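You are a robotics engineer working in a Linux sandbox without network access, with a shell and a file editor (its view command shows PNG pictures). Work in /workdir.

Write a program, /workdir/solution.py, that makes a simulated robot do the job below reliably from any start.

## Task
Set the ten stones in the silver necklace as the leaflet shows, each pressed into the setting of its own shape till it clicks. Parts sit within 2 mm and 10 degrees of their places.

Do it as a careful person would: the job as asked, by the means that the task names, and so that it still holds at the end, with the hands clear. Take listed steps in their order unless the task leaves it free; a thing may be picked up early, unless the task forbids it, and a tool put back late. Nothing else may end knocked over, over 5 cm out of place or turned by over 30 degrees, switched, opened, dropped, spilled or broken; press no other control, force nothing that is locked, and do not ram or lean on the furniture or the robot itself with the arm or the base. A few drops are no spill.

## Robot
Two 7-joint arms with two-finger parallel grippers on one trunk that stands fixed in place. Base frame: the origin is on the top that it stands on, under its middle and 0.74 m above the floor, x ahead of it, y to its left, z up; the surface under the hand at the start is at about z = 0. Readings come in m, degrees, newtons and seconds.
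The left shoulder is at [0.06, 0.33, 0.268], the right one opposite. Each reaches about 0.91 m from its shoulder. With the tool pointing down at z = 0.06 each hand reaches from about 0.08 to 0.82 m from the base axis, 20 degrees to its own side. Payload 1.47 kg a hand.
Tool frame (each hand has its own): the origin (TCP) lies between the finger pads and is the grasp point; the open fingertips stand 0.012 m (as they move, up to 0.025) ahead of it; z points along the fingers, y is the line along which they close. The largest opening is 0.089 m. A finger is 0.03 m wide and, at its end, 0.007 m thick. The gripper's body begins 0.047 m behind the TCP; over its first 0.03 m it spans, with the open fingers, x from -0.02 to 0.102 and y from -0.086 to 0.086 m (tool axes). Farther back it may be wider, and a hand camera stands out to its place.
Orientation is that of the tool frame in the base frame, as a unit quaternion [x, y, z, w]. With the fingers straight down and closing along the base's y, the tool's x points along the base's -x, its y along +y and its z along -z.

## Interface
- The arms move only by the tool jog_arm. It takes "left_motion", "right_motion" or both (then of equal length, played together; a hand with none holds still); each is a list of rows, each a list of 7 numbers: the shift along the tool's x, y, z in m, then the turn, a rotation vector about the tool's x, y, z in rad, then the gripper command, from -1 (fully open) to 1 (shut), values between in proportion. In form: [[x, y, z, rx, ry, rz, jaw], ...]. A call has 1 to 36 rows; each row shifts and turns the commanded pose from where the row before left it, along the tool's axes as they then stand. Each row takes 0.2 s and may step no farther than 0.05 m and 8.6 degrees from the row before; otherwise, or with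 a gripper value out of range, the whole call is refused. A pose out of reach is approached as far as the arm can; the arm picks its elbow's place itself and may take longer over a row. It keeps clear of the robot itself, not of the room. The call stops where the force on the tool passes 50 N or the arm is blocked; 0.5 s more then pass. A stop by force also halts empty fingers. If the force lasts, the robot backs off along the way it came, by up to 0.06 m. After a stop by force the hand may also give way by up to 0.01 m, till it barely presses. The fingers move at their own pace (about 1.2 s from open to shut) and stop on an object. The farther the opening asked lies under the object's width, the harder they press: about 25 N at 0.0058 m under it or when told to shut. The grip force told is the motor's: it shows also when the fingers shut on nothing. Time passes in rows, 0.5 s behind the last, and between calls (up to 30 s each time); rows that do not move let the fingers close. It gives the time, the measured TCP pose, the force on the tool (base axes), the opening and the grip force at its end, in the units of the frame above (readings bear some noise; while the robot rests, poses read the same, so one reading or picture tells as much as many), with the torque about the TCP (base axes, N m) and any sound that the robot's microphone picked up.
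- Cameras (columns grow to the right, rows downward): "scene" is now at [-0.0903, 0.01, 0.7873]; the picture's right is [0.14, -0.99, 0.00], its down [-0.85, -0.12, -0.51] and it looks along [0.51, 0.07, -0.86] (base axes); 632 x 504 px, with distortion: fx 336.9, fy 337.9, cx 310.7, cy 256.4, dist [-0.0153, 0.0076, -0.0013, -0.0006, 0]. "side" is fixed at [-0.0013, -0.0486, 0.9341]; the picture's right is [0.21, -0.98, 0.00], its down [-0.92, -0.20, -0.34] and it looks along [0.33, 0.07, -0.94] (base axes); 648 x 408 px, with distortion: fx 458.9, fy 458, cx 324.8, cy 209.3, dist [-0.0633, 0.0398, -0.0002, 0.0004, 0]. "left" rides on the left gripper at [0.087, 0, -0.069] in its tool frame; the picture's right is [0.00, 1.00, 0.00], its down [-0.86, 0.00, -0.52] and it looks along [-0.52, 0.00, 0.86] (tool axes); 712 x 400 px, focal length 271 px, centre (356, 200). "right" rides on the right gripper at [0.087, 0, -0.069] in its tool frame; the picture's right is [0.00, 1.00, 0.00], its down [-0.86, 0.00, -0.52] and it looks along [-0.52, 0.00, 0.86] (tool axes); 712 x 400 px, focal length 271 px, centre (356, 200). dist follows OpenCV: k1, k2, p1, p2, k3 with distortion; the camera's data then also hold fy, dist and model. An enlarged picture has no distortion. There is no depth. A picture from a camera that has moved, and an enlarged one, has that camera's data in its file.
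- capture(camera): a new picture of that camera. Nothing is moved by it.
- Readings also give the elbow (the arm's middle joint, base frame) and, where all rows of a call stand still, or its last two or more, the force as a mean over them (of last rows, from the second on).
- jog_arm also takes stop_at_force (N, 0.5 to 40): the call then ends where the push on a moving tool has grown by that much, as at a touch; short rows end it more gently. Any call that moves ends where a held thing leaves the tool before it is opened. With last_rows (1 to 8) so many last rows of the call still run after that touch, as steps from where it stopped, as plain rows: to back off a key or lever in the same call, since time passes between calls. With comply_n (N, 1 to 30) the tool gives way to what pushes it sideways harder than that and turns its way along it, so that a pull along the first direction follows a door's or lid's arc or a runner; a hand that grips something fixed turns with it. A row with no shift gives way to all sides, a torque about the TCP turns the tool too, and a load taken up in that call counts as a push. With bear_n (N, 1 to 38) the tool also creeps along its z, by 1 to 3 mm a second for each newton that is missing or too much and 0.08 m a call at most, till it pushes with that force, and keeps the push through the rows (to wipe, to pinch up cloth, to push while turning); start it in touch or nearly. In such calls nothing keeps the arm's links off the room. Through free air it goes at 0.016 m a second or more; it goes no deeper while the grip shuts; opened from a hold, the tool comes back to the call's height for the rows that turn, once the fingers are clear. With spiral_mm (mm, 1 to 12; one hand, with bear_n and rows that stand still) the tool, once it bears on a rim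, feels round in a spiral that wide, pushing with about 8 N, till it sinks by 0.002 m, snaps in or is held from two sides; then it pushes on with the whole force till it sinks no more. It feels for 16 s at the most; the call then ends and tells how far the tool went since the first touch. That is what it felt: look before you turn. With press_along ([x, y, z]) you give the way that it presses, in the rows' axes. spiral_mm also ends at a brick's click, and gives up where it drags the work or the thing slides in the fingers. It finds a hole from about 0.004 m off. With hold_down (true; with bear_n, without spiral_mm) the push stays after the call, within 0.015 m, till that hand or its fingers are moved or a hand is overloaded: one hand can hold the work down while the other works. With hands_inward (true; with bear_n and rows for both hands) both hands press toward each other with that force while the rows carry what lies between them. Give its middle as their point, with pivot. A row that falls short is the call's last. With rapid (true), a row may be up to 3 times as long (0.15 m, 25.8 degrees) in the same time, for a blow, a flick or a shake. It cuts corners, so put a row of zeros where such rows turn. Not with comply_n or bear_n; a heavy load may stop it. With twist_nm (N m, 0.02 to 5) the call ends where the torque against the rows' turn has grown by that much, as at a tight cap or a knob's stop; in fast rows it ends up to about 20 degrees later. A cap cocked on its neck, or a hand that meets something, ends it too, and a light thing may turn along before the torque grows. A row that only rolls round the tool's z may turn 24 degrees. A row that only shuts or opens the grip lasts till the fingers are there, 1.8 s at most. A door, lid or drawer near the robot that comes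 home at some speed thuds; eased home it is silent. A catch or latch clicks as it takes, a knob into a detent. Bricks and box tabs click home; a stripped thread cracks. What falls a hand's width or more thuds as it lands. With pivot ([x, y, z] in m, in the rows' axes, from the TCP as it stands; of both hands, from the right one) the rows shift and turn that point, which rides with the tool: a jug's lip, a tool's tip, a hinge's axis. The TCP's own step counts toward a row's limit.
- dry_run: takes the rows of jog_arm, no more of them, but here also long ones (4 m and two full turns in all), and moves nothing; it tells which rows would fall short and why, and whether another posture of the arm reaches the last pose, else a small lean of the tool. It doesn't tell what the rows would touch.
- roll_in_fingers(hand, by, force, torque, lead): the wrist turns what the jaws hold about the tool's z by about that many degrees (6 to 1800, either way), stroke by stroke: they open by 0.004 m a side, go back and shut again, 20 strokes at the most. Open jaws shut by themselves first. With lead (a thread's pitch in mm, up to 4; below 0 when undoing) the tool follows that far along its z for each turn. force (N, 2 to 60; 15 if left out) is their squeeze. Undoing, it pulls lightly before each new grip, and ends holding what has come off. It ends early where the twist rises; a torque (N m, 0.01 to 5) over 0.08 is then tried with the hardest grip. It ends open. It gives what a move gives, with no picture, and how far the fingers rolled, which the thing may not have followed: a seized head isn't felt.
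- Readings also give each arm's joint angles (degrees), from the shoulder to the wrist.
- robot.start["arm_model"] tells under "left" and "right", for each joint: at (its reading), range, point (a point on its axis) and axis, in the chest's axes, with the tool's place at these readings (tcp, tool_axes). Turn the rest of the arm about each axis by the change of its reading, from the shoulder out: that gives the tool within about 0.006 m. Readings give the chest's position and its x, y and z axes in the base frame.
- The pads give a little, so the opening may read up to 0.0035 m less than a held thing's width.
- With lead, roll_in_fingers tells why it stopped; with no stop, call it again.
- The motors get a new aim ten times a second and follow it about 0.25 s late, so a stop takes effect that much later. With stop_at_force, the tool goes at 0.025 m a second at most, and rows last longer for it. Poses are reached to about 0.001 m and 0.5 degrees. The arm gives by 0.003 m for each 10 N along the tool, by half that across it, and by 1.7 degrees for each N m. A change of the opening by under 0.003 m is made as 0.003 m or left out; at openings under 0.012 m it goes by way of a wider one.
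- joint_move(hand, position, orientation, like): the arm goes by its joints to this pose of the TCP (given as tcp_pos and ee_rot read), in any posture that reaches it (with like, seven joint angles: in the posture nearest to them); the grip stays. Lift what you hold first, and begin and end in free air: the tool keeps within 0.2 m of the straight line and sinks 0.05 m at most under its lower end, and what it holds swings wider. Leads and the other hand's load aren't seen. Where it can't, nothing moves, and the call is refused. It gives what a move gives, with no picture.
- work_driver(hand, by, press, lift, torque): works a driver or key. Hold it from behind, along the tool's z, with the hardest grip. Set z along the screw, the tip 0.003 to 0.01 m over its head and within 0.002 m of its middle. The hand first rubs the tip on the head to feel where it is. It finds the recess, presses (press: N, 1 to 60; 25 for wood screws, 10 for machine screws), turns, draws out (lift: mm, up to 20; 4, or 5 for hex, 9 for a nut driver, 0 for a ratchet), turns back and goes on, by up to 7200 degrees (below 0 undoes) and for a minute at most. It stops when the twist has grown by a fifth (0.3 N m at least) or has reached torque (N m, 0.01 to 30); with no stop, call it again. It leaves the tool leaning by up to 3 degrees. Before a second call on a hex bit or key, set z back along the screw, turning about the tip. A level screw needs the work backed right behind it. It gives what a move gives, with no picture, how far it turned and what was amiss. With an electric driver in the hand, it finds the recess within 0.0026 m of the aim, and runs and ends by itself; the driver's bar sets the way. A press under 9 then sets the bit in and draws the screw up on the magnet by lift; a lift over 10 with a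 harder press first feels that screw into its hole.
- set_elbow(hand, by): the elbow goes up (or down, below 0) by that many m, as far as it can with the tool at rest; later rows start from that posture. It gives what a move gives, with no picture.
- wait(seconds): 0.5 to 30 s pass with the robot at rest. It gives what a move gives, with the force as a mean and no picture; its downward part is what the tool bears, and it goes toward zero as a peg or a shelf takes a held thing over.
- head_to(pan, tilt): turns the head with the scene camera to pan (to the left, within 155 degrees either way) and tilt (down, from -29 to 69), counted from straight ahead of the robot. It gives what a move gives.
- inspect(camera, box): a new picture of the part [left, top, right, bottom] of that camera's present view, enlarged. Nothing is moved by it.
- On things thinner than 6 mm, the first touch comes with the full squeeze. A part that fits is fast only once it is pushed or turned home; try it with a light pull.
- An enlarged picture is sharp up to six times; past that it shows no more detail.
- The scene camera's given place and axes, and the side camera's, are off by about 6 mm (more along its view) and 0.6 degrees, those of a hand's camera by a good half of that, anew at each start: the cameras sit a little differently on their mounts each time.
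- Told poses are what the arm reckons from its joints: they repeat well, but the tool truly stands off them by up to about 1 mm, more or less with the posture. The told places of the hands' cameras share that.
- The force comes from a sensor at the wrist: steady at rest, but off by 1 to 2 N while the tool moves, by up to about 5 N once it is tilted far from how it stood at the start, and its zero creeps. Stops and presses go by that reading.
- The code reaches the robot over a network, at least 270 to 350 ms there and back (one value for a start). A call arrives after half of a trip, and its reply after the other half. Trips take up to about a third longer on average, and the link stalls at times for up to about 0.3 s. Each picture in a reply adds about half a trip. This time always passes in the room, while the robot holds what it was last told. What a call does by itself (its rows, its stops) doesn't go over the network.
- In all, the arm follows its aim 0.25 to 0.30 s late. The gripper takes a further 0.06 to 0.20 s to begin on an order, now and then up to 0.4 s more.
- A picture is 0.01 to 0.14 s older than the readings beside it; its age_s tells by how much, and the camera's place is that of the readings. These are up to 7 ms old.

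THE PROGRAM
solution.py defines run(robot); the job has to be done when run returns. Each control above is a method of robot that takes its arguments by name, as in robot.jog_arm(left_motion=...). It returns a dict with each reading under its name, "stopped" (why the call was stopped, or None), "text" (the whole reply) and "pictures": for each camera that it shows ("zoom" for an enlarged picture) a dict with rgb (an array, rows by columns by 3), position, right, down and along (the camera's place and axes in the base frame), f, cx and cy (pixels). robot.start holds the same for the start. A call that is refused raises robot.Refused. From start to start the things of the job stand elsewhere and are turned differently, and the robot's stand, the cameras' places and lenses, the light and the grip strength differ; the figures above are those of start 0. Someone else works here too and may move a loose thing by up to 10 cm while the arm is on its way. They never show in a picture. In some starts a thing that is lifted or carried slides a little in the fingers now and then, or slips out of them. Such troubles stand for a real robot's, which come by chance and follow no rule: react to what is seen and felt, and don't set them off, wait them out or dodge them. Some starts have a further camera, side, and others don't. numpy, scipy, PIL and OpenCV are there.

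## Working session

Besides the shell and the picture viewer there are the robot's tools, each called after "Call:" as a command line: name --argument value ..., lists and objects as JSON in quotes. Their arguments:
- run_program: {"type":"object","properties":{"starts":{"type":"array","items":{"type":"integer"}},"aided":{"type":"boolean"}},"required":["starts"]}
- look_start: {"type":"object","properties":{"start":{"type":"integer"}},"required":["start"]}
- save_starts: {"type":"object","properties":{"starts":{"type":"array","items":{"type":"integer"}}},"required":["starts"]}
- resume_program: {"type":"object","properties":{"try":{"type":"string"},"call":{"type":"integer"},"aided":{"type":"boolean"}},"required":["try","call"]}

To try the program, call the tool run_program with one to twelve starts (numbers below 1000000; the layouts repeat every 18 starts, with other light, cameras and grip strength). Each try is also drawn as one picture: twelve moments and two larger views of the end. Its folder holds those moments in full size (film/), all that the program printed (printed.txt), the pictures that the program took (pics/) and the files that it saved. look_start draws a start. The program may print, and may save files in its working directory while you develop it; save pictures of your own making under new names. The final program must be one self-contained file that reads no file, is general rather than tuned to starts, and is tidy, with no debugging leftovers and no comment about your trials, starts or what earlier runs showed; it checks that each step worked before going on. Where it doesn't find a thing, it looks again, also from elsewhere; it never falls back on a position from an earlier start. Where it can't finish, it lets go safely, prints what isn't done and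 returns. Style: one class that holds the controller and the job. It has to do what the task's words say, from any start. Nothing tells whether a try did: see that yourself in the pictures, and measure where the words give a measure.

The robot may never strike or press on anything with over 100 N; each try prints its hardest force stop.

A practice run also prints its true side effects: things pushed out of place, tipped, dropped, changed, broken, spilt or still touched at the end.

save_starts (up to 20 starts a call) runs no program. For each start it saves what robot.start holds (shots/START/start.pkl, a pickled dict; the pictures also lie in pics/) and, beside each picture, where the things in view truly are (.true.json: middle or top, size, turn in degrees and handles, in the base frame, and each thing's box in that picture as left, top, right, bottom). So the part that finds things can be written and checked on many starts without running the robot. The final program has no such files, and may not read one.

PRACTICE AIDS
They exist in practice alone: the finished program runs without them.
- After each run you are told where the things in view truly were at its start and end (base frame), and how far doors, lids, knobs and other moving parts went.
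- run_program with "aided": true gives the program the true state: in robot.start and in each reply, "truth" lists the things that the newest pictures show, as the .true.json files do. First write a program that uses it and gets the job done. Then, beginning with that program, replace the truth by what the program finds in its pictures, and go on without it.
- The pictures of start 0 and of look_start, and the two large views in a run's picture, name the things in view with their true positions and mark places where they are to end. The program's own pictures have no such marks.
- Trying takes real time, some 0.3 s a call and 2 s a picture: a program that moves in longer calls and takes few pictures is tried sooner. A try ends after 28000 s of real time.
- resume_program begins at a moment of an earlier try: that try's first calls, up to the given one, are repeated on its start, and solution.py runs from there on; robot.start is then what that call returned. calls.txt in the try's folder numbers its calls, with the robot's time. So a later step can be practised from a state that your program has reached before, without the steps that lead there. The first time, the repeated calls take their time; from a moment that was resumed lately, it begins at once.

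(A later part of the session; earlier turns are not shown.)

```bash
cd /workdir; cat parts/40_stones.py parts/45_survey.py parts/50_grasp.py
```

```text
    # ------------------------------------------------------------------ the stones

    def chroma(self, view, blur):
        logs = np.log(cv2.GaussianBlur(view.rgb.astype(np.float32), (0, 0), blur) / self.white.get(view.hand, 1) + 6)
        return logs[..., ::2] - logs[..., 1:2]

    @staticmethod
    def share(chroma, kind):
        """How much of a stone's colour each pixel has: about 1 on the stone, 0 or less on the wood and the felt."""
        red, blue = np.moveaxis(chroma, -1, 0)
        along = chroma @ kind.colour / (kind.colour @ kind.colour)
        aside = np.abs(chroma @ (kind.colour[::-1] * [1, -1])) / (kind.colour @ kind.colour)
        share = along - 1.5 * np.maximum(aside - 0.15 * along, 0)
        if kind.name == "amber":
            return np.minimum(share, -blue - 0.35 * red - 0.3)
        if kind.name == "carnelian":
            return np.minimum(share, 0.7 * (red + 0.85 * blue))
        return share

    def outline_planes(self, view, kind, near, reach):
        """Planes through the camera that touch the stone's patch of colour, as normals and offsets; or None."""
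        share = self.share(self.chroma(view, 1.2), kind)
        scale = view.focal[0] / ((near - view.place) @ view.axes[:, 2])
        count, labels = cv2.connectedComponents(cv2.morphologyEx(
            (share > 0.2).astype(np.uint8), cv2.MORPH_OPEN, np.ones((3, 3), np.uint8)))
        rows, columns = np.indices(share.shape)
        column, row = self.project(view, near)
        closeness = np.exp(-((columns - column) ** 2 + (rows - row) ** 2) / (scale * (reach + kind.radius)) ** 2)
        strength = np.bincount(labels.ravel(), (closeness * (share > 0.4)).ravel(), count) / (scale * MM) ** 2
        strength[0] = 0
        if strength.max() < 12:
            return None
        patch = np.c_[columns[labels == strength.argmax()], rows[labels == strength.argmax()]]
        rim = cv2.convexHull(patch.astype(np.int32))[:, 0]
        sight = self.rays(view, patch.mean(0))
        across = unit(np.cross(sight, view.axes[:, 1]))
        angles = np.arange(0, 360, 7.5)[:, None] * DEG
        ways = np.cos(angles) * across + np.sin(angles) * np.cross(sight, across)
        rays = self.rays(view, rim)
        slopes = rays @ ways.T / (rays @ sight)[:, None]
        normals = unit(ways - slopes.max(0)[:, None] * sight)
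        inside = ((rim > 1) & (rim < np.array(share.shape[::-1]) - 2)).all(1)[slopes.argmax(0)]
        return Record(normals=normals[inside], offsets=normals[inside] @ view.place, sight=sight, camera=view.place)

    @staticmethod
    def shifted(stone, change):
        """The stone after a shift and a turn about its middle."""
        axes = turn(change[3:6]) @ stone.axes
        place = stone.place + change[:3] + (stone.axes - axes) @ stone.kind.middle
        return Record(kind=stone.kind, place=place, axes=axes)

    @staticmethod
    def middle(stone):
        return stone.place + stone.axes @ stone.kind.middle

    @staticmethod
    def solid(stone):
        return stone.place + stone.kind.corners @ stone.axes.T

    @staticmethod
    def extents(kind, axes, planes):
        """How far the whole stone reaches along each plane's normal, and how far its well-lit faces do."""
        reaches = planes.normals @ axes @ kind.corners.T
        facing = kind.faces[:, :3] @ axes.T
        lit = kind.triangles[(facing[:, 2] > 0.3) & (facing @ planes.sight < -0.3)].ravel()
        return reaches.max(1), reaches[:, np.unique(lit)].max(1, initial=-0.005)

    @staticmethod
    def patch_misses(whole, lit):
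        """Faces that are seen at a glance or lie in shade lose their colour: a patch may end anywhere between."""
        def soft(gap, size):
            return size * np.sqrt(np.log1p((gap / size) ** 2)) / (0.4 * MM)
        return np.concatenate([soft(np.minimum(whole, 0), 0.8 * MM) + soft(np.maximum(lit, 0), 0.5 * MM),
                               0.5 * soft(np.maximum(whole, 0), 0.3 * MM)], -1) * 0.5

    def rest_miss(self, stone):
        """How far the stone's lowest point is from what it may lie on, in parts of what may be expected."""
        lowest = self.solid(stone)[:, 2].min()
        return min((lowest - level for level in LEVELS), key=abs) / (0.5 * MM)

    def gradients(self, view):
        """The products of the slopes of a picture's log colours, summed over its channels."""
        logs = np.log(cv2.GaussianBlur(view.rgb.astype(np.float32), (0, 0), 1.3) + 8)
        down, right = np.gradient(logs, axis=(0, 1))
        return [(a * b).sum(2) for a, b in ((right, right), (right, down), (down, down))]

    def stone_edges(self, view, stone, reach):
        """The picture's edges nearest to the stone's outline and creases, and how strong they are."""
        points, steps, one, other = stone.kind.edges.transpose(1, 0, 2)
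        sight = unit((view.place - stone.place) @ stone.axes - points)
        one_faces, other_faces = (one * sight).sum(1), (other * sight).sum(1)
        sharp = ((one * other).sum(1) < 0.85) | (np.abs(points[:, 2] - stone.kind.wall) < 1e-6)
        crease = sharp & (np.minimum(one_faces, other_faces) > 0.15) & (np.abs(points[:, 2] - FOOT / 2) > FOOT / 4)
        shown = (one_faces * other_faces < 0) | crease
        points, world = points[shown], stone.place + points[shown] @ stone.axes.T
        pixels = self.project(view, world)
        along = self.project(view, world + steps[shown] @ stone.axes.T) - pixels
        normals = unit(along[:, ::-1] * [1, -1] + 1e-9)
        scale = view.focal[0] / ((stone.place - view.place) @ view.axes[:, 2])
        offsets = np.linspace(-1.5, 1.5, 31) * reach * scale
        lines = (pixels[:, None] + offsets[:, None] * normals[:, None]).transpose(2, 0, 1)[::-1]
        xx, xy, yy = (map_coordinates(product, lines, order=1) for product in view.gradients)
        x, y = normals.T[..., None]
        across = np.maximum(x * x * xx + 2 * x * y * xy + y * y * yy, 0)
        strength = np.tanh(np.maximum(np.sqrt(across) - np.sqrt(np.abs(xx + yy - across)), 0) / 0.06)
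        strength *= np.exp(-0.5 * (offsets / (reach * scale)) ** 2)
        best = strength.argmax(1)
        lengths = np.linalg.norm(along, axis=1) / (scale * MM)
        return Record(points=points, pixels=pixels + offsets[best, None] * normals, normals=normals / scale,
                      strength=strength.max(1), lengths=lengths)

    def fit_stone(self, stone, views, doubt, reaches, slack=0.3 * MM, resting=True):
        """The pose near this one that fits the colour patches and then the edges, within the given doubt.

        Each view may be off by about the slack. The result's misfit tells how well all of that agrees."""
        doubt = np.r_[doubt, np.full(3 * len(views), slack)]

        def trials(guess):
            change = guess * doubt
            return [self.shifted(stone, change[:6] + np.r_[give, 0, 0, 0]) for give in change[6:].reshape(-1, 3)]

        def misses(guess, edges):
            parts = [guess, [np.arcsinh(self.rest_miss(self.shifted(stone, guess * doubt))) * 2 * resting]]
            for trial, view in zip(trials(guess), views):
                base = view.planes.normals @ trial.place - view.planes.offsets
                whole, lit = self.extents(stone.kind, trial.axes, view.planes)
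                parts.append(self.patch_misses(base + whole, base + lit))
            for trial, view, found in zip(trials(guess), views, edges):
                off = self.project(view, trial.place + found.points @ trial.axes.T) - found.pixels
                off = (off * found.normals).sum(1) / (0.2 * MM)
                parts.append(0.6 * np.sqrt(found.strength * found.lengths * np.log1p(off ** 2)) * np.sign(off))
            return np.concatenate(parts)
        guess = least_squares(misses, np.zeros(len(doubt)), args=([],), max_nfev=12, ftol=1e-3).x
        for reach in reaches:
            edges = [self.stone_edges(view, trial, reach) for trial, view in zip(trials(guess), views)]
            guess = least_squares(misses, guess, args=(edges,), max_nfev=5, ftol=1e-3).x
        edges = [self.stone_edges(view, trial, 0.2 * MM) for trial, view in zip(trials(guess), views)]
        fitted = self.shifted(stone, guess * doubt)
        fitted.support = np.mean([np.average(found.strength, weights=found.lengths) for found in edges])
        fitted.patch = (misses(guess, []) ** 2).sum() / len(views)
        fitted.misfit = fitted.patch + 40 * (1 - fitted.support)
        fitted.trials = trials(guess)
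        return fitted

    def likely_poses(self, kind, views):
        """The best pose for each way that a stone may lie, from upright to upside down."""
        normals = np.vstack([view.planes.normals for view in views])
        offsets = np.concatenate([view.planes.offsets for view in views])
        rolls = np.arange(0, 360 / kind.turns, 15)
        poses = []
        for tilts in ([0], [20, 35], [50, 65], [90], [115, 135, 155], [180]):
            angles = [(heading, tilt, roll) for tilt in tilts for heading in range(0, 360, 15) for roll in rolls]
            axes = Rotation.from_euler("ZYZ", angles[:len(angles) if np.sin(tilts[0] * DEG) > 0.1 else 24 * len(rolls)],
                                       degrees=True).as_matrix()
            whole, lit = np.array([np.hstack([self.extents(kind, each, view.planes) for view in views])
                                   for each in axes]).transpose(1, 0, 2) - offsets
            places = -(whole + lit) / 2 @ np.linalg.pinv(normals).T
            for _ in range(8):
                base = places @ normals.T
                places -= (np.minimum(base + whole, 0) + np.maximum(base + lit, 0)) @ np.linalg.pinv(normals).T
            base = places @ normals.T
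            best = (self.patch_misses(base + whole, base + lit) ** 2).sum(1).argmin()
            rough = Record(kind=kind, place=places[best], axes=axes[best])
            poses.append(self.fit_stone(rough, views, np.r_[[0.01] * 3, [0.3] * 3], np.array([0.8, 0.5, 0.3]) * MM))
        return poses

    # ------------------------------------------------------------------- the table

    def warmth(self, view, blur=0.8):
        """High on the wood; low on the felt, the board, the leaflet and the walls."""
        chroma = self.chroma(view, blur)
        return np.clip(chroma[..., 0] - chroma[..., 1], -0.1, 0.9)

    def measure_room(self, view):
        """The wall along the table's left edge and the foot of the leaflet, from the head's whole view."""
        warmth, grid = self.from_above(view, self.warmth(view), self.necklace.middle, 0.8, 4 * MM, 0)
        grey, _ = self.from_above(view, view.rgb.mean(2), self.necklace.middle, 0.8, 4 * MM, 0)
        round_board = np.abs(self.outside(self.necklace, grid) - 0.1) < 0.08
        wood = warmth > 0.55 * np.percentile(warmth[round_board], 70)
        _, labels = cv2.connectedComponents(cv2.morphologyEx(wood.astype(np.uint8), cv2.MORPH_OPEN, np.ones((3, 3))))
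        table = labels == np.bincount(labels[round_board & (labels > 0)]).argmax()
        ends = np.where(table, grid[..., 1], -np.inf).max(1)
        wall = np.percentile(ends[table.sum(1) > 40], 75)
        paper = ~wood & (grey > 0.6 * np.median(grey[table])) & (grid[..., 0] > self.necklace.middle[0] + 0.11)
        paper = cv2.morphologyEx(paper.astype(np.uint8), cv2.MORPH_OPEN, np.ones((3, 5))) > 0
        columns = np.flatnonzero(paper.any(0) & (np.abs(grid[0, :, 1] - self.necklace.middle[1]) < 0.4))
        feet = grid[paper.argmax(0)[columns], columns, :2]
        lines = []
        for normal in (np.array([np.cos(angle), np.sin(angle)]) for angle in np.arange(-15, 16) * DEG):
            ahead = feet @ normal
            near = (np.abs(ahead - ahead[:, None]) < 5 * MM) & (ahead < np.percentile(ahead, 20) + 0.06)
            lines.append((near.sum(1).max(), normal, ahead[near[near.sum(1).argmax()]].mean()))
        _, normal, foot = max(lines, key=lambda line: line[0])
        self.room = Record(wall=wall, leaflet_normal=normal, leaflet_foot=foot - 3 * MM)

    def on_table(self, points):
        x, y = points[..., 0], points[..., 1]
        return ((points[..., :2] @ self.room.leaflet_normal < self.room.leaflet_foot)
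                & (np.abs(y - self.necklace.middle[1]) < self.room.wall - self.necklace.middle[1] - 0.01)
                & (x > self.necklace.middle[0] - 0.38))

    @staticmethod
    def pad_pattern(points):
        beyond = (np.abs(points) - PAD_HALF).max(-1)
        return 1 * ((beyond > 0) & (beyond < 0.012)) - 1 * ((beyond < -0.003) & (beyond > -0.03))

    def pad_edges(self, view, pad, reach):
        felt = (PAD_HALF - 2 * MM) * SQUARE
        edge, normals = spread(felt, 160)
        points, outward = np.c_[edge, np.full(160, PAD_TOP)], np.c_[normals, np.zeros(160)] @ turn(pad.yaw * UP).T
        found, pixels, normals = self.find_edges(view, self.warmth(view), self.placed(pad, points), outward, reach, 0.025)
        return points[found], pixels, normals

    def fit_pad(self, view, pad):
        return self.fit_slab(view, pad, self.pad_edges, np.array([6, 3, 1.5]) * MM,
                             np.array([4 * MM, 4 * MM, 0.01 * MM, 2 * DEG]))[0]

    def match_pad(self, view, middle):
        warmth, grid = self.from_above(view, self.warmth(view), middle, 0.3, 3 * MM, PAD_TOP, np.nan)
        level = np.nan_to_num(warmth - 0.6 * np.nanpercentile(warmth, 80))
        allowed = self.on_table(grid + [0.06, 0, 0]) & (self.outside(self.necklace, grid) > 0.05)
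        score, middle, yaw = self.best_match(level, grid, self.pad_pattern, np.arange(-90, 90, 3) * DEG, allowed)
        if score < 0.15:
            raise Setback("a stone pad is not in view")
        return self.fit_pad(view, Record(middle=middle, yaw=yaw, half=PAD_HALF, top=PAD_TOP, rise=0.0))

    def spot_stones(self, view):
        """The stones that a picture shows outside the finished settings: their kinds and rough middles."""
        chroma, spots = self.chroma(view, 1.0), []
        for kind in KINDS:
            share = self.share(chroma, kind)
            count, labels, sizes, centres = cv2.connectedComponentsWithStats((share > 0.3).astype(np.uint8))
            strong = np.bincount(labels[share > 0.45], minlength=count)
            for label in np.flatnonzero(strong[1:] >= 8) + 1:
                ray = self.rays(view, centres[label])
                at = view.place + ray * (0.012 - view.place[2]) / min(ray[2], -0.05)
                at = view.place + ray * (self.ground(at) + 0.007 - view.place[2]) / min(ray[2], -0.05)
                cell = ((at - view.place) @ view.axes[:, 2] / view.focal[0]) ** 2 * (ray @ view.axes[:, 2])
                area = sizes[label, cv2.CC_STAT_AREA] * cell / kind.radius ** 2
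                if 0.4 < area < 9 and self.on_table(at) and not any(
                        setting.done and setting.kind is kind and np.linalg.norm((self.mouth(setting) - at)[:2]) < 0.02
                        for setting in self.settings):
                    spots.append(Record(kind=kind, at=at, area=area))
        return self.merged(sorted(spots, key=lambda spot: -spot.area))

    @staticmethod
    def merged(spots):
        """The spots without those that repeat an earlier one."""
        kept = []
        for spot in spots:
            if not any(other.kind is spot.kind and np.linalg.norm(other.at - spot.at) < 0.015 for other in kept):
                kept.append(spot)
        return kept

    def mouth(self, setting):
        return self.placed(self.necklace, setting.place + RIM_TOP * UP)


    # ------------------------------------------------------------ planning a grasp

    @staticmethod
    def finger_points(width, gap):
        """Points of both fingers, in the tool frame, on their way between holding a width and standing off it."""
        plate = [(x, 0) for x in range(-12, 13, 3)]
        plate += [(side * x, up) for side in (1, -1) for x, up in ((14.1, 0.9), (15, 3), (15, 7), (15, 12), (15, 19))]
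        points = [(x, out, up) for x, up in plate for out in np.linspace(0, (gap + FINGER_THICKNESS) / MM, 4)]
        points += [(x, gap / MM + out, up) for x in (-8, 0, 8) for out, up in ((13.5, 9), (18, 22), (24, 32))]
        points = np.array(points) * [MM, MM, -MM] + [0, width / 2, TIP]
        return np.vstack([points, points * [1, -1, 1]])

    def floor_finder(self, middle, margin, spots):
        """A function that tells how low the TCP may go at some places with the gripper clear of everything."""
        near, far = self.relief(middle, margin, spots), self.relief(middle, 0.018, spots)
        corners = TOOL_CORNERS[TOOL_CORNERS[:, 2] < 0]
        body = np.vstack([(corners[:i + 1] + corner) / 2 for i, corner in enumerate(corners)])

        def floor(places, tool, fingers):
            return np.max([(height(places[:, None] + points) + room - points[:, 2]).max(1) for height, points, room in
                           ((near, fingers @ tool.T, 1.2 * MM), (far, body @ tool.T, 5 * MM))], 0)
        return floor

    def others(self, stone):
        return [spot for spot in self.spots if np.linalg.norm(spot.at - self.middle(stone)) > 0.012]

    @staticmethod
    def tilt(axes):
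        return np.arccos(np.clip(axes[..., 2, 2], -1, 1))

    @staticmethod
    def lost_width(points, places, tool):
        """How much narrower a stone is where the pads cover it, with their rims left out more and more."""
        x, y, z = np.moveaxis((points - places[:, None]) @ tool, -1, 0)
        inside = np.minimum(FINGER_HALF_WIDTH - np.abs(x), TIP - z) - 1.4 * MM
        covered = inside > np.array([0.5, 2, 3.5, 5])[:, None, None] * MM
        return np.minimum(np.ptp(y[0]) - np.where(covered, y, -1).max(2) + np.where(covered, y, 1).min(2), 3 * MM)

    def grasps(self, stone, pitches, offsets, lowest):
        """Ways to take a stone with the fingers closing level and their tips no lower than this."""
        points = stone.place + stone.kind.edges[:, 0] @ stone.axes.T
        middle = self.middle(stone)
        floors = [(cost, self.floor_finder(middle, margin * MM, self.others(stone)))
                  for cost, margin in ((0, 4.5), (1, 3), (3, 1.5))]
        lead = stone.axes[:, 2] if np.sin(self.tilt(stone.axes)) > 0.15 else stone.axes[:, 0]
        cone = np.array([(np.cos(a) * np.sin(b), np.cos(b), np.sin(a) * np.sin(b))
                         for a in np.arange(0, 360, 45) * DEG for b in np.array([0, 7, 14, 21]) * DEG])
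        found = []
        for heading in np.arctan2(lead[1], lead[0]) + np.arange(0, 360, 7.5) * DEG:
            level = pointing_down(heading)
            across = (points - middle) @ level[:, 1]
            width = np.ptp(across)
            play = width - np.ptp(self.solid(stone) @ level @ cone.T, axis=0).min()
            sides = points[np.abs(across - (across.max() + across.min()) / 2) > width / 2 - 1.5 * MM]
            centre = middle + level[:, 1] * (across.max() + across.min()) / 2
            fingers = self.finger_points(width, JAW_GAP)
            for pitch in pitches:
                tool = pointing_down(heading, pitch)
                places = centre + (offsets - TIP * np.sin(pitch))[:, None] * level[:, 0]
                for tight, floor in floors:
                    places[:, 2] = np.maximum(floor(places, tool, fingers), lowest - (fingers @ tool[2]).min())
                    lost = self.lost_width(sides, places, tool)
                    costs = tight + (play + lost.sum(0) / 2 + 0.1 * np.abs(offsets)) / MM + abs(pitch) / (25 * DEG)
                    found += [Record(pose=(places[i].copy(), tool), heading=heading, pitch=pitch, width=width,
                                     play=play, cost=costs[i]) for i in np.flatnonzero(lost[1] < 0.6 * MM)]
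        return found

    @staticmethod
    def in_tool(stone, pose):
        place, tool = pose
        return Record(kind=stone.kind, place=(stone.place - place) @ tool, axes=tool.T @ stone.axes)

    @staticmethod
    def in_base(held, pose):
        place, tool = pose
        return Record(kind=held.kind, place=place + tool @ held.place, axes=tool @ held.axes)

    def seat_poses(self, held, width, setting, floors):
        """The upright tool poses that put a held stone into a setting, and what their closeness to others costs."""
        turned = np.arctan2(held.axes[1, 0], held.axes[0, 0])
        fingers, poses, costs = self.finger_points(width, 1.8 * MM), [], []
        for angle in np.linspace(0, 2 * np.pi, min(held.kind.turns, 24), endpoint=False):
            tool = pointing_down(self.necklace.yaw + angle + turned)
            place = self.placed(self.necklace, setting.place + SEAT * UP) - tool @ held.place
            poses.append((place, tool))
            costs.append(min((cost for cost, floor in floors if floor(place[None], tool, fingers)[0] < place[2] + 3 * MM),
                             default=np.inf))
        return poses, np.array(costs)

    def seat_floors(self, setting):
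        return [(cost, self.floor_finder(self.mouth(setting), margin * MM, self.spots))
                for cost, margin in ((0, 3), (1, 2), (3, 1), (8, 0))]

    def rest_poses(self, held, width, pitch):
        """The tool poses of one pitch that put a held stone down inside the collar, and what each costs."""
        spots = [spot for spot in self.spots if self.outside(self.necklace, spot.at) < 0]
        floor = self.floor_finder(self.necklace.middle, 5 * MM, spots)
        fingers, poses, costs = self.finger_points(width, 7 * MM), [], []
        targets = self.placed(self.necklace, RESTING_PLACES)
        crowding = [sum(max(0, 0.04 - np.linalg.norm(spot.at - target)) for spot in spots) for target in targets]
        for heading in np.arange(0, 360, 15) * DEG:
            tool = pointing_down(heading, pitch)
            places = targets - tool @ self.middle(held)
            wanted = BOARD_TOP - min((self.solid(held) @ tool[2]).min(), (fingers @ tool[2]).min() - 1.2 * MM)
            places[:, 2] = np.maximum(floor(places, tool, fingers), wanted)
            poses += [(place, tool) for place in places]
            costs += list((places[:, 2] - wanted + crowding) / MM + (RESTING_PLACES[:, 1] != 0))
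        return poses, np.array(costs)

    def best_grasp(self, grasps, releases):
        """The grasp, and the hand for it, that costs least with the arm's way to it and to its release; or None."""
        cheapest = {}
        for grasp in sorted(grasps, key=lambda grasp: grasp.cost):
            cheapest.setdefault((grasp.heading, grasp.pitch), grasp)
        grasps, plans = list(cheapest.values()), []
        for hand in HANDS:
            for first in range(0, len(grasps), 100):
                batch = grasps[first:first + 100]
                costs = self.postures_for(hand, [grasp.pose for grasp in batch])[1] + [grasp.cost for grasp in batch]
                for index in np.argsort(costs)[:min(6, np.isfinite(costs).sum())]:
                    poses, penalties = releases(batch[index])
                    cost = costs[index] + (self.postures_for(hand, poses)[1] + penalties).min()
                    plans += [Record(**{**vars(batch[index]), "hand": hand, "cost": cost})] * int(cost < np.inf)
                if any(plan.hand == hand for plan in plans):
                    break
        return min(plans, key=lambda plan: plan.cost, default=None)

    def grasp_to_set(self, stone, setting):
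        """An upright grip on the stone's wall that leaves its foot free and fits between the set stones; or None."""
        floors, tips = self.seat_floors(setting), stone.place[2] + 3.2 * MM

        def releases(grasp):
            return self.seat_poses(self.in_tool(stone, grasp.pose), grasp.width, setting, floors)
        grasps = self.grasps(stone, [0], np.arange(-8, 9, 2) * MM, tips)
        return self.best_grasp([grasp for grasp in grasps if grasp.play < 0.7 * MM and grasp.cost < 6], releases)

    def grasp_to_turn(self, stone):
        """A grip, and a pitch to let go at, that leave a stone upright inside the collar, or nearer to that."""
        pitches = np.arange(-30, 61, 10) * DEG
        ups = np.array([pointing_down(0, pitch)[2] for pitch in pitches])
        grasps = self.grasps(stone, pitches, np.arange(-14, 15, 2) * MM, self.solid(stone)[:, 2].min() + 1.2 * MM)
        tips = (self.finger_points(0, 0) @ ups.T).min(0) - 1.2 * MM
        for grasp in grasps:
            held = self.in_tool(stone, grasp.pose)
            tilts = np.arccos(np.clip(ups @ held.axes[:, 2], -1, 1)) / DEG
            drops = np.maximum((self.solid(held) @ ups.T).min(0) - tips, 0)
            costs = np.interp(tilts, [0, 25, 40, 50, 90, 100, 115, 180], [0, 1.5, 7, 16, 14, 15, 30, 32])
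            costs += 0.5 * drops / MM + np.abs(pitches) / (25 * DEG)
            grasp.cost, grasp.release = grasp.cost + costs.min(), pitches[costs.argmin()]
        return self.best_grasp(grasps, lambda grasp: self.rest_poses(
            self.in_tool(stone, grasp.pose), grasp.width, grasp.release))
```

```bash
cd /workdir; cat parts/55_find.py parts/60_job.py
```

```text
    # ------------------------------------------------------------- finding things

    def find_necklace(self):
        """The necklace's rough place from the head's camera; the head turns if it is not seen. Gives the view."""
        for aim in (None, (0, 62), (20, 62), (-20, 62), (0, 45)):
            if aim:
                self.state = self.robot.head_to(pan=aim[0], tilt=aim[1])
            view = self.view(self.robot.capture(camera="scene")["pictures"]["scene"])
            try:
                self.necklace = self.match_necklace(view, np.array([0.35, 0]), 0.3, 4 * MM, np.arange(0, 360, 5) * DEG)
            except Setback:
                continue
            self.measure_white(view)
            return view
        raise Setback("the necklace is not found")

    def calibrate(self, hand):
        """Measures a hand's camera, and the necklace's exact place, by looking at it from several sides."""
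        target = self.placed(self.necklace, np.array([-0.03, 0, 0.01]))
        self.stand_by(hand, target, [(0.06, 0)], height=0.17)
        views = [self.look(hand, target, (0.2, 0.22, 0.01))]
        ahead = self.forward(hand, np.r_[self.joints(hand)[:6], 0])[1][0, :, 0]
        for angle in (-90, 0, 90):
            way = turn(angle * DEG * UP) @ ahead
            self.stand_by(hand, target, [(0, 0)], lambda camera: -20 * unit((camera - target)[:2]) @ way[:2], 0.095)
            views.append(self.look(hand, target, (0.15, 0.15, 0.01)))
        self.mount[hand], self.necklace = self.solve_mount(views)
        self.measure_white(views[2])

    def scan(self, hand, target):
        """A wide view from high over a place. The stones in it are noted."""
        self.stand_by(hand, target, [(-0.02, 0), (0.04, 0), (-0.02, 0.08), (-0.02, -0.08)],
                      lambda camera: 30 * abs(np.linalg.norm((camera - target)[:2]) - 0.1), 0.24)
        view = self.look(hand, target, (0.6, 0.6, 0))
        self.note_stones(view)
        return view

    def note_stones(self, view):
        self.spots = self.merged(self.spot_stones(view) + self.spots)

    def forget(self, kind, near):
        self.spots = [spot for spot in self.spots if spot.kind is not kind or np.linalg.norm(spot.at - near) > 0.015]

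    def search(self, kind):
        """Looks from one place after another till all the loose stones of a kind are known."""
        wanted = sum(setting.kind is kind and not setting.done for setting in self.settings)
        here = self.pose(self.busy_hand)[0]
        targets = [np.r_[self.necklace.middle + (x, y), 0] for x in (-0.02, -0.18) for y in (0, 0.2, -0.2, 0.38, -0.38)]
        for target in sorted(targets, key=lambda target: np.linalg.norm(target - here)):
            if sum(spot.kind is kind for spot in self.spots) >= wanted:
                return
            hand = self.handiest([target + 0.24 * UP])
            self.use(hand)
            try:
                self.scan(hand, target)
            except Setback:
                continue

    def handiest(self, places):
        """The hand that stands upright at these places most easily, whichever way it is turned."""
        poses = [(place, pointing_down(yaw)) for place in places for yaw in np.arange(0, 360, 30) * DEG]
        return min(HANDS, key=lambda hand: np.minimum(self.postures_for(hand, poses)[1], 12).sum())

    def close_up(self, hand, kind, near, reach):
        """An enlarged view of a stone, ready to fit a pose to."""
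        view = self.look(hand, near, (0.04, 0.04, 0.02))
        view.planes, view.gradients = self.outline_planes(view, kind, near, reach), self.gradients(view)
        if view.planes is None or len(view.planes.offsets) < 24:
            self.forget(kind, near)
            raise Setback(f"the {kind.name} is not where it was")
        return view

    def examine(self, hand, spot):
        """How a stone lies, from above and from two or three sides."""
        kind = spot.kind
        self.stand_by(hand, spot.at, [(0.04, 0), (0.08, 0), (0.04, 0.08), (0.04, -0.08)],
                      lambda camera: 40 * np.linalg.norm((camera - spot.at)[:2]), 0.12)
        self.forget(kind, spot.at)
        self.note_stones(self.look(hand, spot.at, (0.3, 0.3, 0)))
        near = min((other.at for other in self.spots if other.kind is kind and np.linalg.norm(other.at - spot.at) < 0.025),
                   key=lambda at: np.linalg.norm(at - spot.at), default=spot.at)
        views = [self.close_up(hand, kind, near, 0.01)]
        while len(views) < 4:
            self.side_view(hand, near, views[1:])
            views.append(self.close_up(hand, kind, near, 0.01))
            if len(views) > 2:
                stone, lead = self.best_pose(kind, views)
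                if lead > 3 and stone.support > 0.75:
                    break
        if stone.support < 0.6:
            self.forget(kind, near)
            raise Setback(f"the views of the {kind.name} do not agree")
        self.forget(kind, near)
        self.spots.append(Record(kind=kind, at=self.middle(stone)))
        return self.settled(stone)

    def best_pose(self, kind, views):
        """The pose that fits best, and by how much it beats those of another tilt."""
        poses = self.likely_poses(kind, views)
        best = min(poses, key=lambda pose: pose.misfit)
        if best.support < 0.78:
            for change in np.vstack([np.eye(3), -np.eye(3)]) @ best.axes.T * 25 * DEG:
                poses.append(self.fit_stone(self.shifted(best, np.r_[0, 0, 0, change]), views,
                                            np.r_[[0.01] * 3, [0.3] * 3], np.array([0.8, 0.5, 0.3]) * MM))
            best = min(poses, key=lambda pose: pose.misfit)
        rivals = [pose.misfit for pose in poses if abs(self.tilt(pose.axes) - self.tilt(best.axes)) > 25 * DEG]
        return best, min(rivals, default=np.inf) - best.misfit

    def settled(self, stone):
        """A stone that stands all but upright on a known level is taken to do so exactly."""
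        level = LEVELS[np.abs(LEVELS - stone.place[2]).argmin()]
        stone.upright = self.tilt(stone.axes) < 6 * DEG and abs(stone.place[2] - level) < 2 * MM
        if stone.upright:
            stone.axes = turn(np.arctan2(stone.axes[1, 0], stone.axes[0, 0]) * UP)
            stone.place = np.r_[stone.place[:2], level]
        return stone

    def refit(self, hand, stone, sideways, spin):
        """A stone that can only have shifted on its level and spun on it, from one view."""
        view = self.close_up(hand, stone.kind, self.middle(stone), 4 * MM)
        return self.fit_stone(stone, [view], np.r_[sideways, sideways, 0.05 * MM, 0.3 * DEG, 0.3 * DEG, spin],
                              np.array([0.8, 0.5, 0.3]) * MM, slack=0.05 * MM, resting=False)

    # ------------------------------------------------------------------- handling

    def pick(self, stone, grasp):
        """Takes a stone and lifts it; self.held then tells how it lies in the tool frame."""
        hand, name = grasp.hand, stone.kind.name
        self.use(hand)
        self.set_opening(hand, grasp.width + 2 * JAW_GAP)
        self.travel(hand, [grasp.pose])
        seen = self.refit(hand, stone, 3 * MM, 4 * DEG)
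        shift = (self.middle(seen) - self.middle(stone)) * [1, 1, 0]
        if np.linalg.norm(shift) > 3.5 * MM or seen.support < 0.5:
            raise Setback(f"the {name} has moved")
        place, tool = grasp.pose[0] + shift, grasp.pose[1]
        if self.glide(hand, place + 0.018 * UP, stop_at_force=4) or self.steer(hand, place):
            if self.pose(hand)[0][2] > place[2] + 1.5 * MM:
                raise Setback(f"the fingers met something beside the {name}")
            self.glide(hand, self.pose(hand)[0] + 0.7 * MM * UP)
        self.set_opening(hand, 0)
        width = self.state[hand + "_width"]
        if not grasp.width - grasp.play - 3.5 * MM < width < grasp.width + 2 * MM:
            self.set_opening(hand, grasp.width + 2 * JAW_GAP)
            raise Setback(f"the fingers did not close on the {name}")
        held = self.in_tool(seen, self.pose(hand))
        reach = self.solid(held)[:, 1]
        held.place[1] -= (reach.max() + reach.min()) / 2
        held.width = width
        self.held = held
        self.forget(stone.kind, self.middle(stone))

    def lift(self, hand):
        """Lifts the held stone. Tells whether it came along; if it is fast, it is left where it is."""
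        if self.glide(hand, self.aim[hand][0] + 6 * MM * UP, step=2 * MM, stop_at_force=4):
            self.let_go(hand, 1.8 * MM)
            return False
        self.rise(hand)
        self.check_hold(hand)
        return True

    def check_hold(self, hand):
        if self.state[hand + "_width"] < 0.008:
            name, self.held = self.held.kind.name, None
            raise Setback(f"the {name} slipped out of the fingers")

    def let_go(self, hand, gap):
        """Opens the fingers by a gap on each side and draws them up. Gives the stone as it was left."""
        stone = self.in_base(self.held, self.pose(hand))
        self.set_opening(hand, max(self.state[hand + "_width"], 0.008) + 2 * gap)
        self.held = None
        self.spots.append(Record(kind=stone.kind, at=self.middle(stone)))
        self.rise(hand)
        return stone

    def put_down(self, hand, pitch):
        """Lays the held stone inside the collar."""
        poses, penalties = self.rest_poses(self.held, self.held.width, pitch)
        place, _ = poses[self.travel(hand, poses, penalties)]
        self.check_hold(hand)
        if self.glide(hand, place - 0.5 * MM * UP, stop_at_force=3):
            self.glide(hand, self.pose(hand)[0] + 0.3 * MM * UP)
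        self.check_hold(hand)
        self.let_go(hand, 7 * MM)

    def measure_slide(self, hand):
        """Corrects how the stone lies in the fingers. Its colour spills on the pads, so only edges count."""
        pose = self.pose(hand)
        stone = self.in_base(self.held, pose)
        view = self.look(hand, self.middle(stone), (0.04, 0.04, 0.02))
        view.gradients = self.gradients(view)

        def slid(shift, pitch):
            return self.shifted(stone, np.r_[pose[1][:, 0] * shift * MM, pose[1][:, 1] * pitch * DEG])

        def support(shift, pitch):
            edges = self.stone_edges(view, slid(shift, pitch), 0.25 * MM)
            crosswise = edges.lengths * unit(edges.normals)[:, 1] ** 2
            return np.average(edges.strength, weights=crosswise) - 0.012 * abs(shift) - 0.01 * abs(pitch)
        best, shift, pitch = max((support(shift, pitch), shift, pitch)
                                 for shift in np.arange(-6, 6.1, 0.25) for pitch in range(-12, 13, 4))
        if best < 0.45 or abs(pitch) > 4:
            raise Setback(f"the {stone.kind.name} has turned in the fingers")
        seen = self.in_tool(slid(shift * min(abs(shift) / 1.2, 1), pitch), pose)
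        self.held.place, self.held.axes = seen.place, seen.axes
        return best, shift, pitch

    def insert(self, hand, setting):
        """Carries the held stone to its setting and stands it in the rim."""
        poses, penalties = self.seat_poses(self.held, self.held.width, setting, self.seat_floors(setting))
        index = self.travel(hand, poses, penalties)
        self.check_hold(hand)
        self.necklace = self.fit_necklace(self.look(hand, self.mouth(setting), (0.16, 0.16, 0)), 0.012)[0]
        self.measure_slide(hand)
        place, tool = self.seat_poses(self.held, self.held.width, setting, [])[0][index]
        place = place - self.necklace.rise * UP
        if self.glide(hand, place + 0.012 * UP, tool, stop_at_force=4) or self.steer(hand, place + 4 * MM * UP):
            raise Setback("something is in the way over the setting")
        self.steer(hand, place - 1.7 * MM * UP, force=11)
        self.check_hold(hand)
        if self.pose(hand)[0][2] > place[2] + 1.3 * MM:
            raise Setback(f"the {setting.kind.name} does not enter its setting")
        self.glide(hand, self.pose(hand)[0])
        return self.let_go(hand, 1.8 * MM)

    def seated(self, stone, setting):
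        """Whether a stone stands in a setting, ready to be pressed."""
        twist = np.arctan2(stone.axes[1, 0], stone.axes[0, 0]) - self.necklace.yaw
        return (stone.kind is setting.kind and np.linalg.norm((stone.place - self.mouth(setting))[:2]) < 2 * MM
                and self.tilt(stone.axes) < 10 * DEG
                and abs(wrap(twist * stone.kind.turns)) / stone.kind.turns < 9 * DEG)

    def press(self, hand, setting):
        """Presses on the stone with shut fingers till it clicks."""
        kind, setting.presses = setting.kind, setting.presses + 1
        top = np.r_[self.placed(self.necklace, setting.place + kind.middle * 0.7)[:2], SEAT + kind.height + SHUT_TIP]
        self.set_opening(hand, 0)
        if np.linalg.norm((self.aim[hand][0] - top)[:2]) > 0.02:
            self.stand_by(hand, top, [(0, 0)])
        self.glide(hand, top + 8 * MM * UP, stop_at_force=4)
        if not self.steer(hand, top - 3 * MM * UP) or self.pose(hand)[0][2] > top[2] + 3 * MM:
            raise Setback(f"the {kind.name} is not felt in its setting")
        clicks = self.clicks
        for force in PRESSING_FORCES:
            if self.clicks == clicks:
                self.jog(hand, np.zeros((8, 6)), bear_n=force)
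        self.aim[hand] = self.pose(hand)
        self.rise(hand)
        if self.clicks == clicks:
            raise Setback(f"the {kind.name} did not click")
        self.finish(setting)

    def finish(self, setting):
        setting.filled = setting.done = True
        self.forget(setting.kind, self.mouth(setting))

    # -------------------------------------------------------------------- the job

    def get_ready(self):
        """Finds the necklace, the room and the pads, and measures the hands' cameras."""
        self.measure_room(self.find_necklace())
        for hand in HANDS:
            self.set_opening(hand, 0.03)
            self.park(hand)
        self.busy_hand = None
        overview, rough = self.find_necklace(), self.necklace.middle
        for hand in HANDS:
            self.use(hand)
            self.calibrate(hand)
            overview.place = overview.told[0] + np.r_[self.necklace.middle - rough, 0]
            self.measure_room(overview)
            beside = self.placed(self.necklace, np.array([0, 0.225 * np.sign(self.arms[hand].points[0, 1]), 0]))
            view = self.scan(hand, beside)
            self.pads[hand] = self.match_pad(view, beside)
            self.note_stones(view)

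    def work_on(self, setting):
        """One round: the nearest stone of the right kind is set, or is first laid so that it can be."""
        mouth = self.mouth(setting)
        self.search(setting.kind)
        spots = [spot for spot in self.spots
                 if spot.kind is setting.kind or np.linalg.norm((spot.at - mouth)[:2]) < spot.kind.radius + 0.012]
        if not spots:
            raise Setback(f"no {setting.kind.name} is found")
        spot = min(spots, key=lambda spot: np.linalg.norm(spot.at - mouth))
        hand = self.handiest([spot.at + 0.022 * UP, spot.at + 0.12 * UP, mouth + 0.02 * UP])
        self.use(hand)
        stone = self.examine(hand, spot)
        if self.seated(stone, setting) and setting.presses % 3 < 2:
            return self.press(hand, setting)
        setting.presses = 0
        to_set = self.grasp_to_set(stone, setting) if stone.upright and stone.kind is setting.kind else None
        grasp = to_set or self.grasp_to_turn(stone)
        if not grasp:
            raise Setback(f"the {stone.kind.name} cannot be gripped")
        self.pick(stone, grasp)
        if not self.lift(grasp.hand):
            if self.seated(stone, setting):
                self.finish(setting)
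        elif not to_set:
            self.put_down(grasp.hand, grasp.release)
        elif self.seated(self.refit(grasp.hand, self.insert(grasp.hand, setting), 2 * MM, 4 * DEG), setting):
            self.press(grasp.hand, setting)

    def recover(self):
        """Lifts the working hand clear and lays down what it holds."""
        hand = self.busy_hand
        if hand:
            self.aim[hand] = self.pose(hand)
            self.rise(hand)
        if self.held:
            self.put_down(hand, 0)

    def attempt(self, step, *arguments):
        """Does a step and tells whether it worked."""
        try:
            step(*arguments)
        except (Setback, self.robot.Refused) as setback:
            print("Setback:", setback)
            return False
        return True

    def run(self):
        ready = any(self.attempt(self.get_ready) for _ in range(3))
        for setting in self.settings if ready else []:
            for _ in range(ATTEMPTS):
                if not setting.done and not self.attempt(self.work_on, setting):
                    self.attempt(self.recover)
        if self.busy_hand:
            self.attempt(self.park, self.busy_hand)
        undone = [setting.kind.name for setting in self.settings if not setting.done]
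        print("Not set: " + ", ".join(undone) if undone else "All ten stones are set.")


def run(robot):
    NecklaceSetter(robot).run()
```

```bash
cd /workdir; cat ksim.py devrun.py lg.sh build.sh ed.py dev.py
```

```text
from dev import *
import sys,copy
F=pickle.load(open('fits.pkl','rb'))
class Fake:
    class Refused(Exception): pass
    def __init__(s,n):
        s.start=pickle.load(open(f'shots/{n}/start.pkl','rb')); s.st=dict(s.start); s.n=0; s.low=1
    def put(s,hand,p,R,q):
        s.st=dict(s.st); s.st[hand+'_tcp_pos']=list(p); s.st[hand+'_ee_rot']=Rotation.from_matrix(R).as_quat(); s.st[hand+'_joint angles']=np.degrees(q); s.st['stopped']=None; s.st['text']=''; s.n+=1; return s.st
    def joint_move(s,hand,position,orientation,like): return s.put(hand,position,Rotation.from_quat(orientation).as_matrix(),np.radians(like))
    def jog_arm(s,**k):
        hand='left' if 'left_motion' in k else 'right'; j=s.j; p,R=j.pose(hand); q=j.joints(hand)
        for r in k[hand+'_motion']:
            p=p+R@r[:3]; R=R@turn(np.array(r[3:6]))
        q,ok=j.inverse(hand,p,R,q)
        if not ok[0]: j.log('jog short',p)
        s.put(hand,p,R,q[0]); w=j.opening[hand]
        s.st[hand+'_width']=w if w>0 else j.grip
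        if 'bear_n' in k: s.st['text']='heard: snap'
        return s.st
class Sim(NecklaceSetter):
    def __init__(s,n,seed=0):
        r=Fake(n); super().__init__(r); r.j=s; s.n=n; s.lines=[]; s.grip=0; s.rng=np.random.default_rng(seed)
        s.T=json.load(open(f'shots/{n}/pics/000_scene.true.json'))['things']; s.S=[]; true_slabs(s,s.T); s.tp=s.pads; s.tn=s.necklace; s.pads={}
        for t in stones(s.T):
            k=[k for k in KINDS if k.name in t['name']][0]; c=np.array(t['centre'])
            f=[f for f in F if f[0][0]%18==n and f[1]==k.name and np.linalg.norm(np.array(f[2]['centre'])-c)<0.003]
            if f: st=Record(kind=k,place=f[0][4].copy(),axes=f[0][5])
            else:
                A=turn(np.radians(t['yaw']+90)*UP)
                if t['tilt']>3:
                    p=min(s.tp.values(),key=lambda p:s.outside(p,c)); g=unit(np.array([s.outside(p,c+e*1e-4)-s.outside(p,c) for e in np.eye(3)]))
                    A=turn(np.cross(UP,g)*t['tilt']*DEG)@A
                st=Record(kind=k,place=c-A@k.middle,axes=A)
            if seed and t['tilt']<3: st=s.shifted(st,np.r_[0,0,0,0,0,s.rng.uniform(0,6.3)])
            s.S.append(st)
    def log(s,*a): s.lines.append(' '.join(map(str,a)))
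    def find_necklace(s): s.necklace=s.tn; return Record(told=(np.zeros(3),))
    def measure_room(s,v): s.room=truth_room(s.T)[0]; s.room.leaflet_foot-=0.003
    def measure_white(s,v): pass
    def solve_mount(s,V): return np.zeros(6),s.tn
    def match_pad(s,v,m): return min(s.tp.values(),key=lambda p:np.linalg.norm(p.middle-m[:2]))
    def look(s,h,m,size): p,R=s.pose(h); return Record(place=p+R@CAMERA_PLACE,hand=h)
    def note_stones(s,v): s.spots=[Record(kind=t.kind,at=s.middle(t)) for t in s.S]
    def close_up(s,h,k,near,reach): s.cur=min(s.S,key=lambda t:np.linalg.norm(s.middle(t)-near)); return s.look(h,0,0)
    def best_pose(s,k,V): return Record(kind=k,place=s.cur.place.copy(),axes=s.cur.axes,support=.9),10
    def refit(s,h,st,*a): return Record(kind=st.kind,place=st.place.copy(),axes=st.axes,support=.9)
    def fit_necklace(s,v,r): return s.tn,None
    def measure_slide(s,h): pass
    def pick(s,st,g):
        s.grip=g.width; super().pick(st,g); s.S=[t for t in s.S if t is not s.cur]
        if hasattr(g,'release'): s.log(f'relay {st.kind.name[:4]} t{s.tilt(st.axes)/DEG:.0f} {g.hand[0]} c{g.cost:.0f} p{g.pitch/DEG:.0f}>{g.release/DEG:.0f} play{g.play/MM:.1f}')
    def steer(s,h,place,tool=None,force=3):
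        if s.held is None and s.opening[h]==0: s.glide(h,place+3*MM*UP); return True
        return super().steer(h,place,tool,force)
    def let_go(s,h,gap):
        st=super().let_go(h,gap); s.grip=0
        if gap>5*MM:
            t=s.tilt(st.axes); want=0 if t<45*DEG else 90*DEG if t<108*DEG else np.pi
            if t>1e-3: st=s.shifted(st,np.r_[0,0,0,unit(np.cross(UP,st.axes[:,2]))*(want-t)])
            drop=s.solid(st)[:,2].min()-BOARD_TOP; st.place=st.place-drop*UP; s.S.append(st)
            if drop>9*MM: s.log('DROP %.0f'%(drop/MM))
        return st
    def attempt(s,step,*a):
        try: step(*a)
        except Setback as e:
            import traceback; s.log('SETBACK',a and a[0].kind.name[:4] if step.__name__=='work_on' else '',str(e)[4:30],'/'.join(f.name for f in traceback.extract_tb(e.__traceback__)[2:-1])); return False
        return True
def work(a):
    import io,contextlib,itertools
    s=Sim(*a); t0=time.time()
    with contextlib.redirect_stdout(io.StringIO()) as o: s.run()
    L=[k+('' if (c:=len(list(g)))==1 else f' x{c}') for k,g in itertools.groupby(s.lines)]
    return f'{a} {s.robot.n} calls {time.time()-t0:.0f}s {o.getvalue().strip()[:40]} | '+'; '.join(L)[:420]
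if __name__=='__main__':
    import multiprocessing as mp, job
    job.ATTEMPTS=6
    seed=int(sys.argv[1])
    for o in mp.Pool(2).imap(work,[(n,seed) for n in [int(a) for a in sys.argv[2:]] or range(18)]): print(o)
from dev import *
import traceback
def mm(a): return np.round(np.array(a)/MM,1)
def yaw(s): return np.degrees(np.arctan2(s.axes[1,0],s.axes[0,0]))
class Logged(NecklaceSetter):
    def __init__(s,robot):
        super().__init__(robot); s.out=open('out.txt','w',buffering=1); s.views=open('views.pkl','wb'); s.nv=0; s.truth=[]; s.n=0; s.tag=''
        outer=s
        class R:
            Refused=robot.Refused; start=robot.start
            def __getattr__(r,name):
                def f(**k):
                    st=getattr(robot,name)(**k); outer.n+=1
                    if st.get('truth'): outer.truth=st['truth']
                    ex=[l for l in extra(st) if l.strip()] if name in('jog_arm','joint_move') else []
                    if ex: outer.log('   ',name,{a:b for a,b in k.items() if a in('bear_n','stop_at_force')},'z %.1f'%(st[outer.busy_hand+'_tcp_pos'][2]/MM) if outer.busy_hand else '',st.get((outer.busy_hand or 'left')+'_contact_force'),' | '.join(ex)[:150])
                    return st
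                return f
        s.robot=R()
    def log(s,*a): print('%d %.0fs'%(s.n,s.state['time']),*a,file=s.out)
    def true(s,st):
        c=s.middle(st); T=[t for t in s.truth if st.kind.name in t['name']]
        if not T: return ''
        t=min(T,key=lambda t:np.linalg.norm(t['centre']-c)); return 'TRUE d%s tilt %s yaw %s'%(mm(t['centre']-c).round(),t['tilt'],t['yaw']+90)
    def look(s,camera,middle,size):
        v=super().look(camera,middle,size); import inspect
        tag='/'.join(f.function for f in inspect.stack(0)[1:8] if f.filename.endswith('job.py'))
        pickle.dump(dict(view=pack(v),tag=tag,n=s.n,middle=middle,truth=s.truth,held=s.held and dict(vars(s.held),kind=s.held.kind.name),white=s.white,necklace=s.necklace,filled=[x.filled for x in s.settings],pads=s.pads),s.views); s.views.flush(); s.nv+=1
        return v
    def get_ready(s):
        super().get_ready(); s.log('ready',s.necklace,s.pads,s.room,{h:np.r_[mm(m[:3]),np.degrees(m[3:]).round(2)] for h,m in s.mount.items()},[(p.kind.name[:4],mm(p.at).round()) for p in s.spots])
    def work_on(s,setting):
        s.log('== work',setting.kind.name,mm(setting.place)); return super().work_on(setting)
    def scan(s,h,t): v=super().scan(h,t); s.log('scan',h,mm(t),len(s.spots)); return v
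    def best_pose(s,k,V):
        b,l=super().best_pose(k,V); s.log('pose',V[0].hand,k.name,mm(b.place),'tilt %.0f yaw %.0f sup %.2f patch %.1f lead %.1f'%(s.tilt(b.axes)/DEG,yaw(b),b.support,b.patch,l),s.true(b)); return b,l
    def refit(s,h,st,a,b):
        f=super().refit(h,st,a,b); s.log('  refit',mm((s.middle(f)-s.middle(st))@s.pose(h)[1]),'spin %.1f sup %.2f patch %.1f'%(Rotation.from_matrix(f.axes@st.axes.T).as_rotvec()[2]/DEG,f.support,f.patch),s.true(f)); return f
    def pick(s,st,g):
        h=s.in_tool(st,g.pose); m=mm(s.middle(h))
        s.log('pick',g.hand,'cost %.1f pitch %.0f w %.1f play %.1f x %.1f depth %.1f'%(g.cost,g.pitch/DEG,g.width/MM,g.play/MM,m[0],TIP/MM-m[2]),'RELEASE %.0f'%(g.release/DEG) if hasattr(g,'release') else '')
        super().pick(st,g); s.log('  width',mm(s.held.width),'held',mm(s.held.place))
    def fit_necklace(s,v,r):
        n,e=super().fit_necklace(v,r); s.log('  necklace',mm(n.middle),'rise',mm(n.rise),'yaw %.2f'%(n.yaw/DEG),len(e[0])); return n,e
    def let_go(s,h,gap):
        st=s.in_base(s.held,s.pose(h)); s.log('  let go',mm(st.place),'tilt %.0f yaw %.1f'%(s.tilt(st.axes)/DEG,yaw(st)),'off',mm(min((st.place-s.mouth(x) for x in s.settings),key=np.linalg.norm)),'w',mm(s.state[h+'_width']))
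        return super().let_go(h,gap)
    def measure_slide(s,h):
        r=super().measure_slide(h); s.log('  slide sup %.2f shift %.2f pitch %d'%r)
    def attempt(s,step,*a):
        def f(*a):
            try: step(*a)
            except (Setback,s.robot.Refused) as e: s.log('SETBACK',e); raise
        return super().attempt(f,*a)
def run(robot):
    j=Logged(robot)
    try: j.run()
    except Exception: j.log(traceback.format_exc()); raise
#!/bin/sh
# usage: lg.sh run start [pattern] [width]
cat /workdir/runs/$1_start$2/out.txt | sed -e 's/stopped in row.*/stop/' -e 's/jog_arm //' -e "s/'stop_at_force': /saf/" | grep -E "${3:-.}" | cut -c1-${4:-150}
#!/bin/sh
cd /workdir; cat parts/*.py > job.py
def sub(path, old, new, count=1):
    import glob
    path=glob.glob(f'/workdir/parts/{path}*')[0] if path.isdigit() else path
    s=open(path).read(); assert old in s,(path,old); open(path,'w').write(s.replace(old,new,count))
import pickle,json,time,numpy as np
from job import *
np.set_printoptions(precision=4,suppress=True,linewidth=170)
def truth_room(T):
    N=[t for t in T if t['name']=='silver necklace'][0]; L=[t for t in T if 'leaflet' in t['name']][0]
    a=np.radians(L['yaw']+90); n=np.array([np.cos(a),np.sin(a)])
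    return Record(wall=N['centre'][1]+0.61,leaflet_normal=n,leaflet_foot=n@L['centre'][:2]-L['size'][1]/2),N
def extra(st): return [l for l in st['text'].split('\n') if not l.startswith(('left','right','chest','head','time'))]
def pack(v):
    d=dict(vars(v)); d['rgb']=cv2.imencode('.png',v.rgb)[1]; return d
def unpack(d):
    v=Record(**d); v.rgb=cv2.imdecode(d['rgb'],1)
    if v.hand and not hasattr(v,'grip'):
        a=np.radians(31.08); CR=np.array([[0,1,0],[-np.cos(a),0,-np.sin(a)],[-np.sin(a),0,np.cos(a)]]).T
        tool=v.told[1]@CR.T; v.grip=(v.told[0]-tool@CAMERA_PLACE,tool); v.opening=0.03
    return v
def true_slabs(j,T):
    def slab(t,top): return Record(middle=np.array(t['centre'][:2]),yaw=np.radians(t['yaw']+90),half=np.array(t['size'][1::-1])/2,top=top,rise=0.0)
    j.necklace=[slab(t,0.020) for t in T if t['name']=='silver necklace'][0]
    j.pads={i:slab(t,0.008) for i,t in enumerate(T) if 'pad' in t['name']}
def stones(T): return [t for t in T if not any(k in t['name'] for k in ('necklace','pad'))]

import glob
class Dummy:
    start=pickle.load(open('/workdir/shots/0/start.pkl','rb'))
def datasets():
    for f in sorted(glob.glob('/workdir/runs/01[23]_*/data.pkl')):
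        yield int(f.split('start')[1].split('/')[0]),pickle.load(open(f,'rb'))

def views(run):
    with open(glob.glob(f'/workdir/runs/{run}*/views.pkl')[0],'rb') as f:
        while True:
            try: d=pickle.load(f)
            except EOFError: return
            d=Record(**d)
            if d.held: d.held=Record(**{**d.held,'kind':[k for k in KINDS if k.name==d.held['kind']][0]})
            yield d
```

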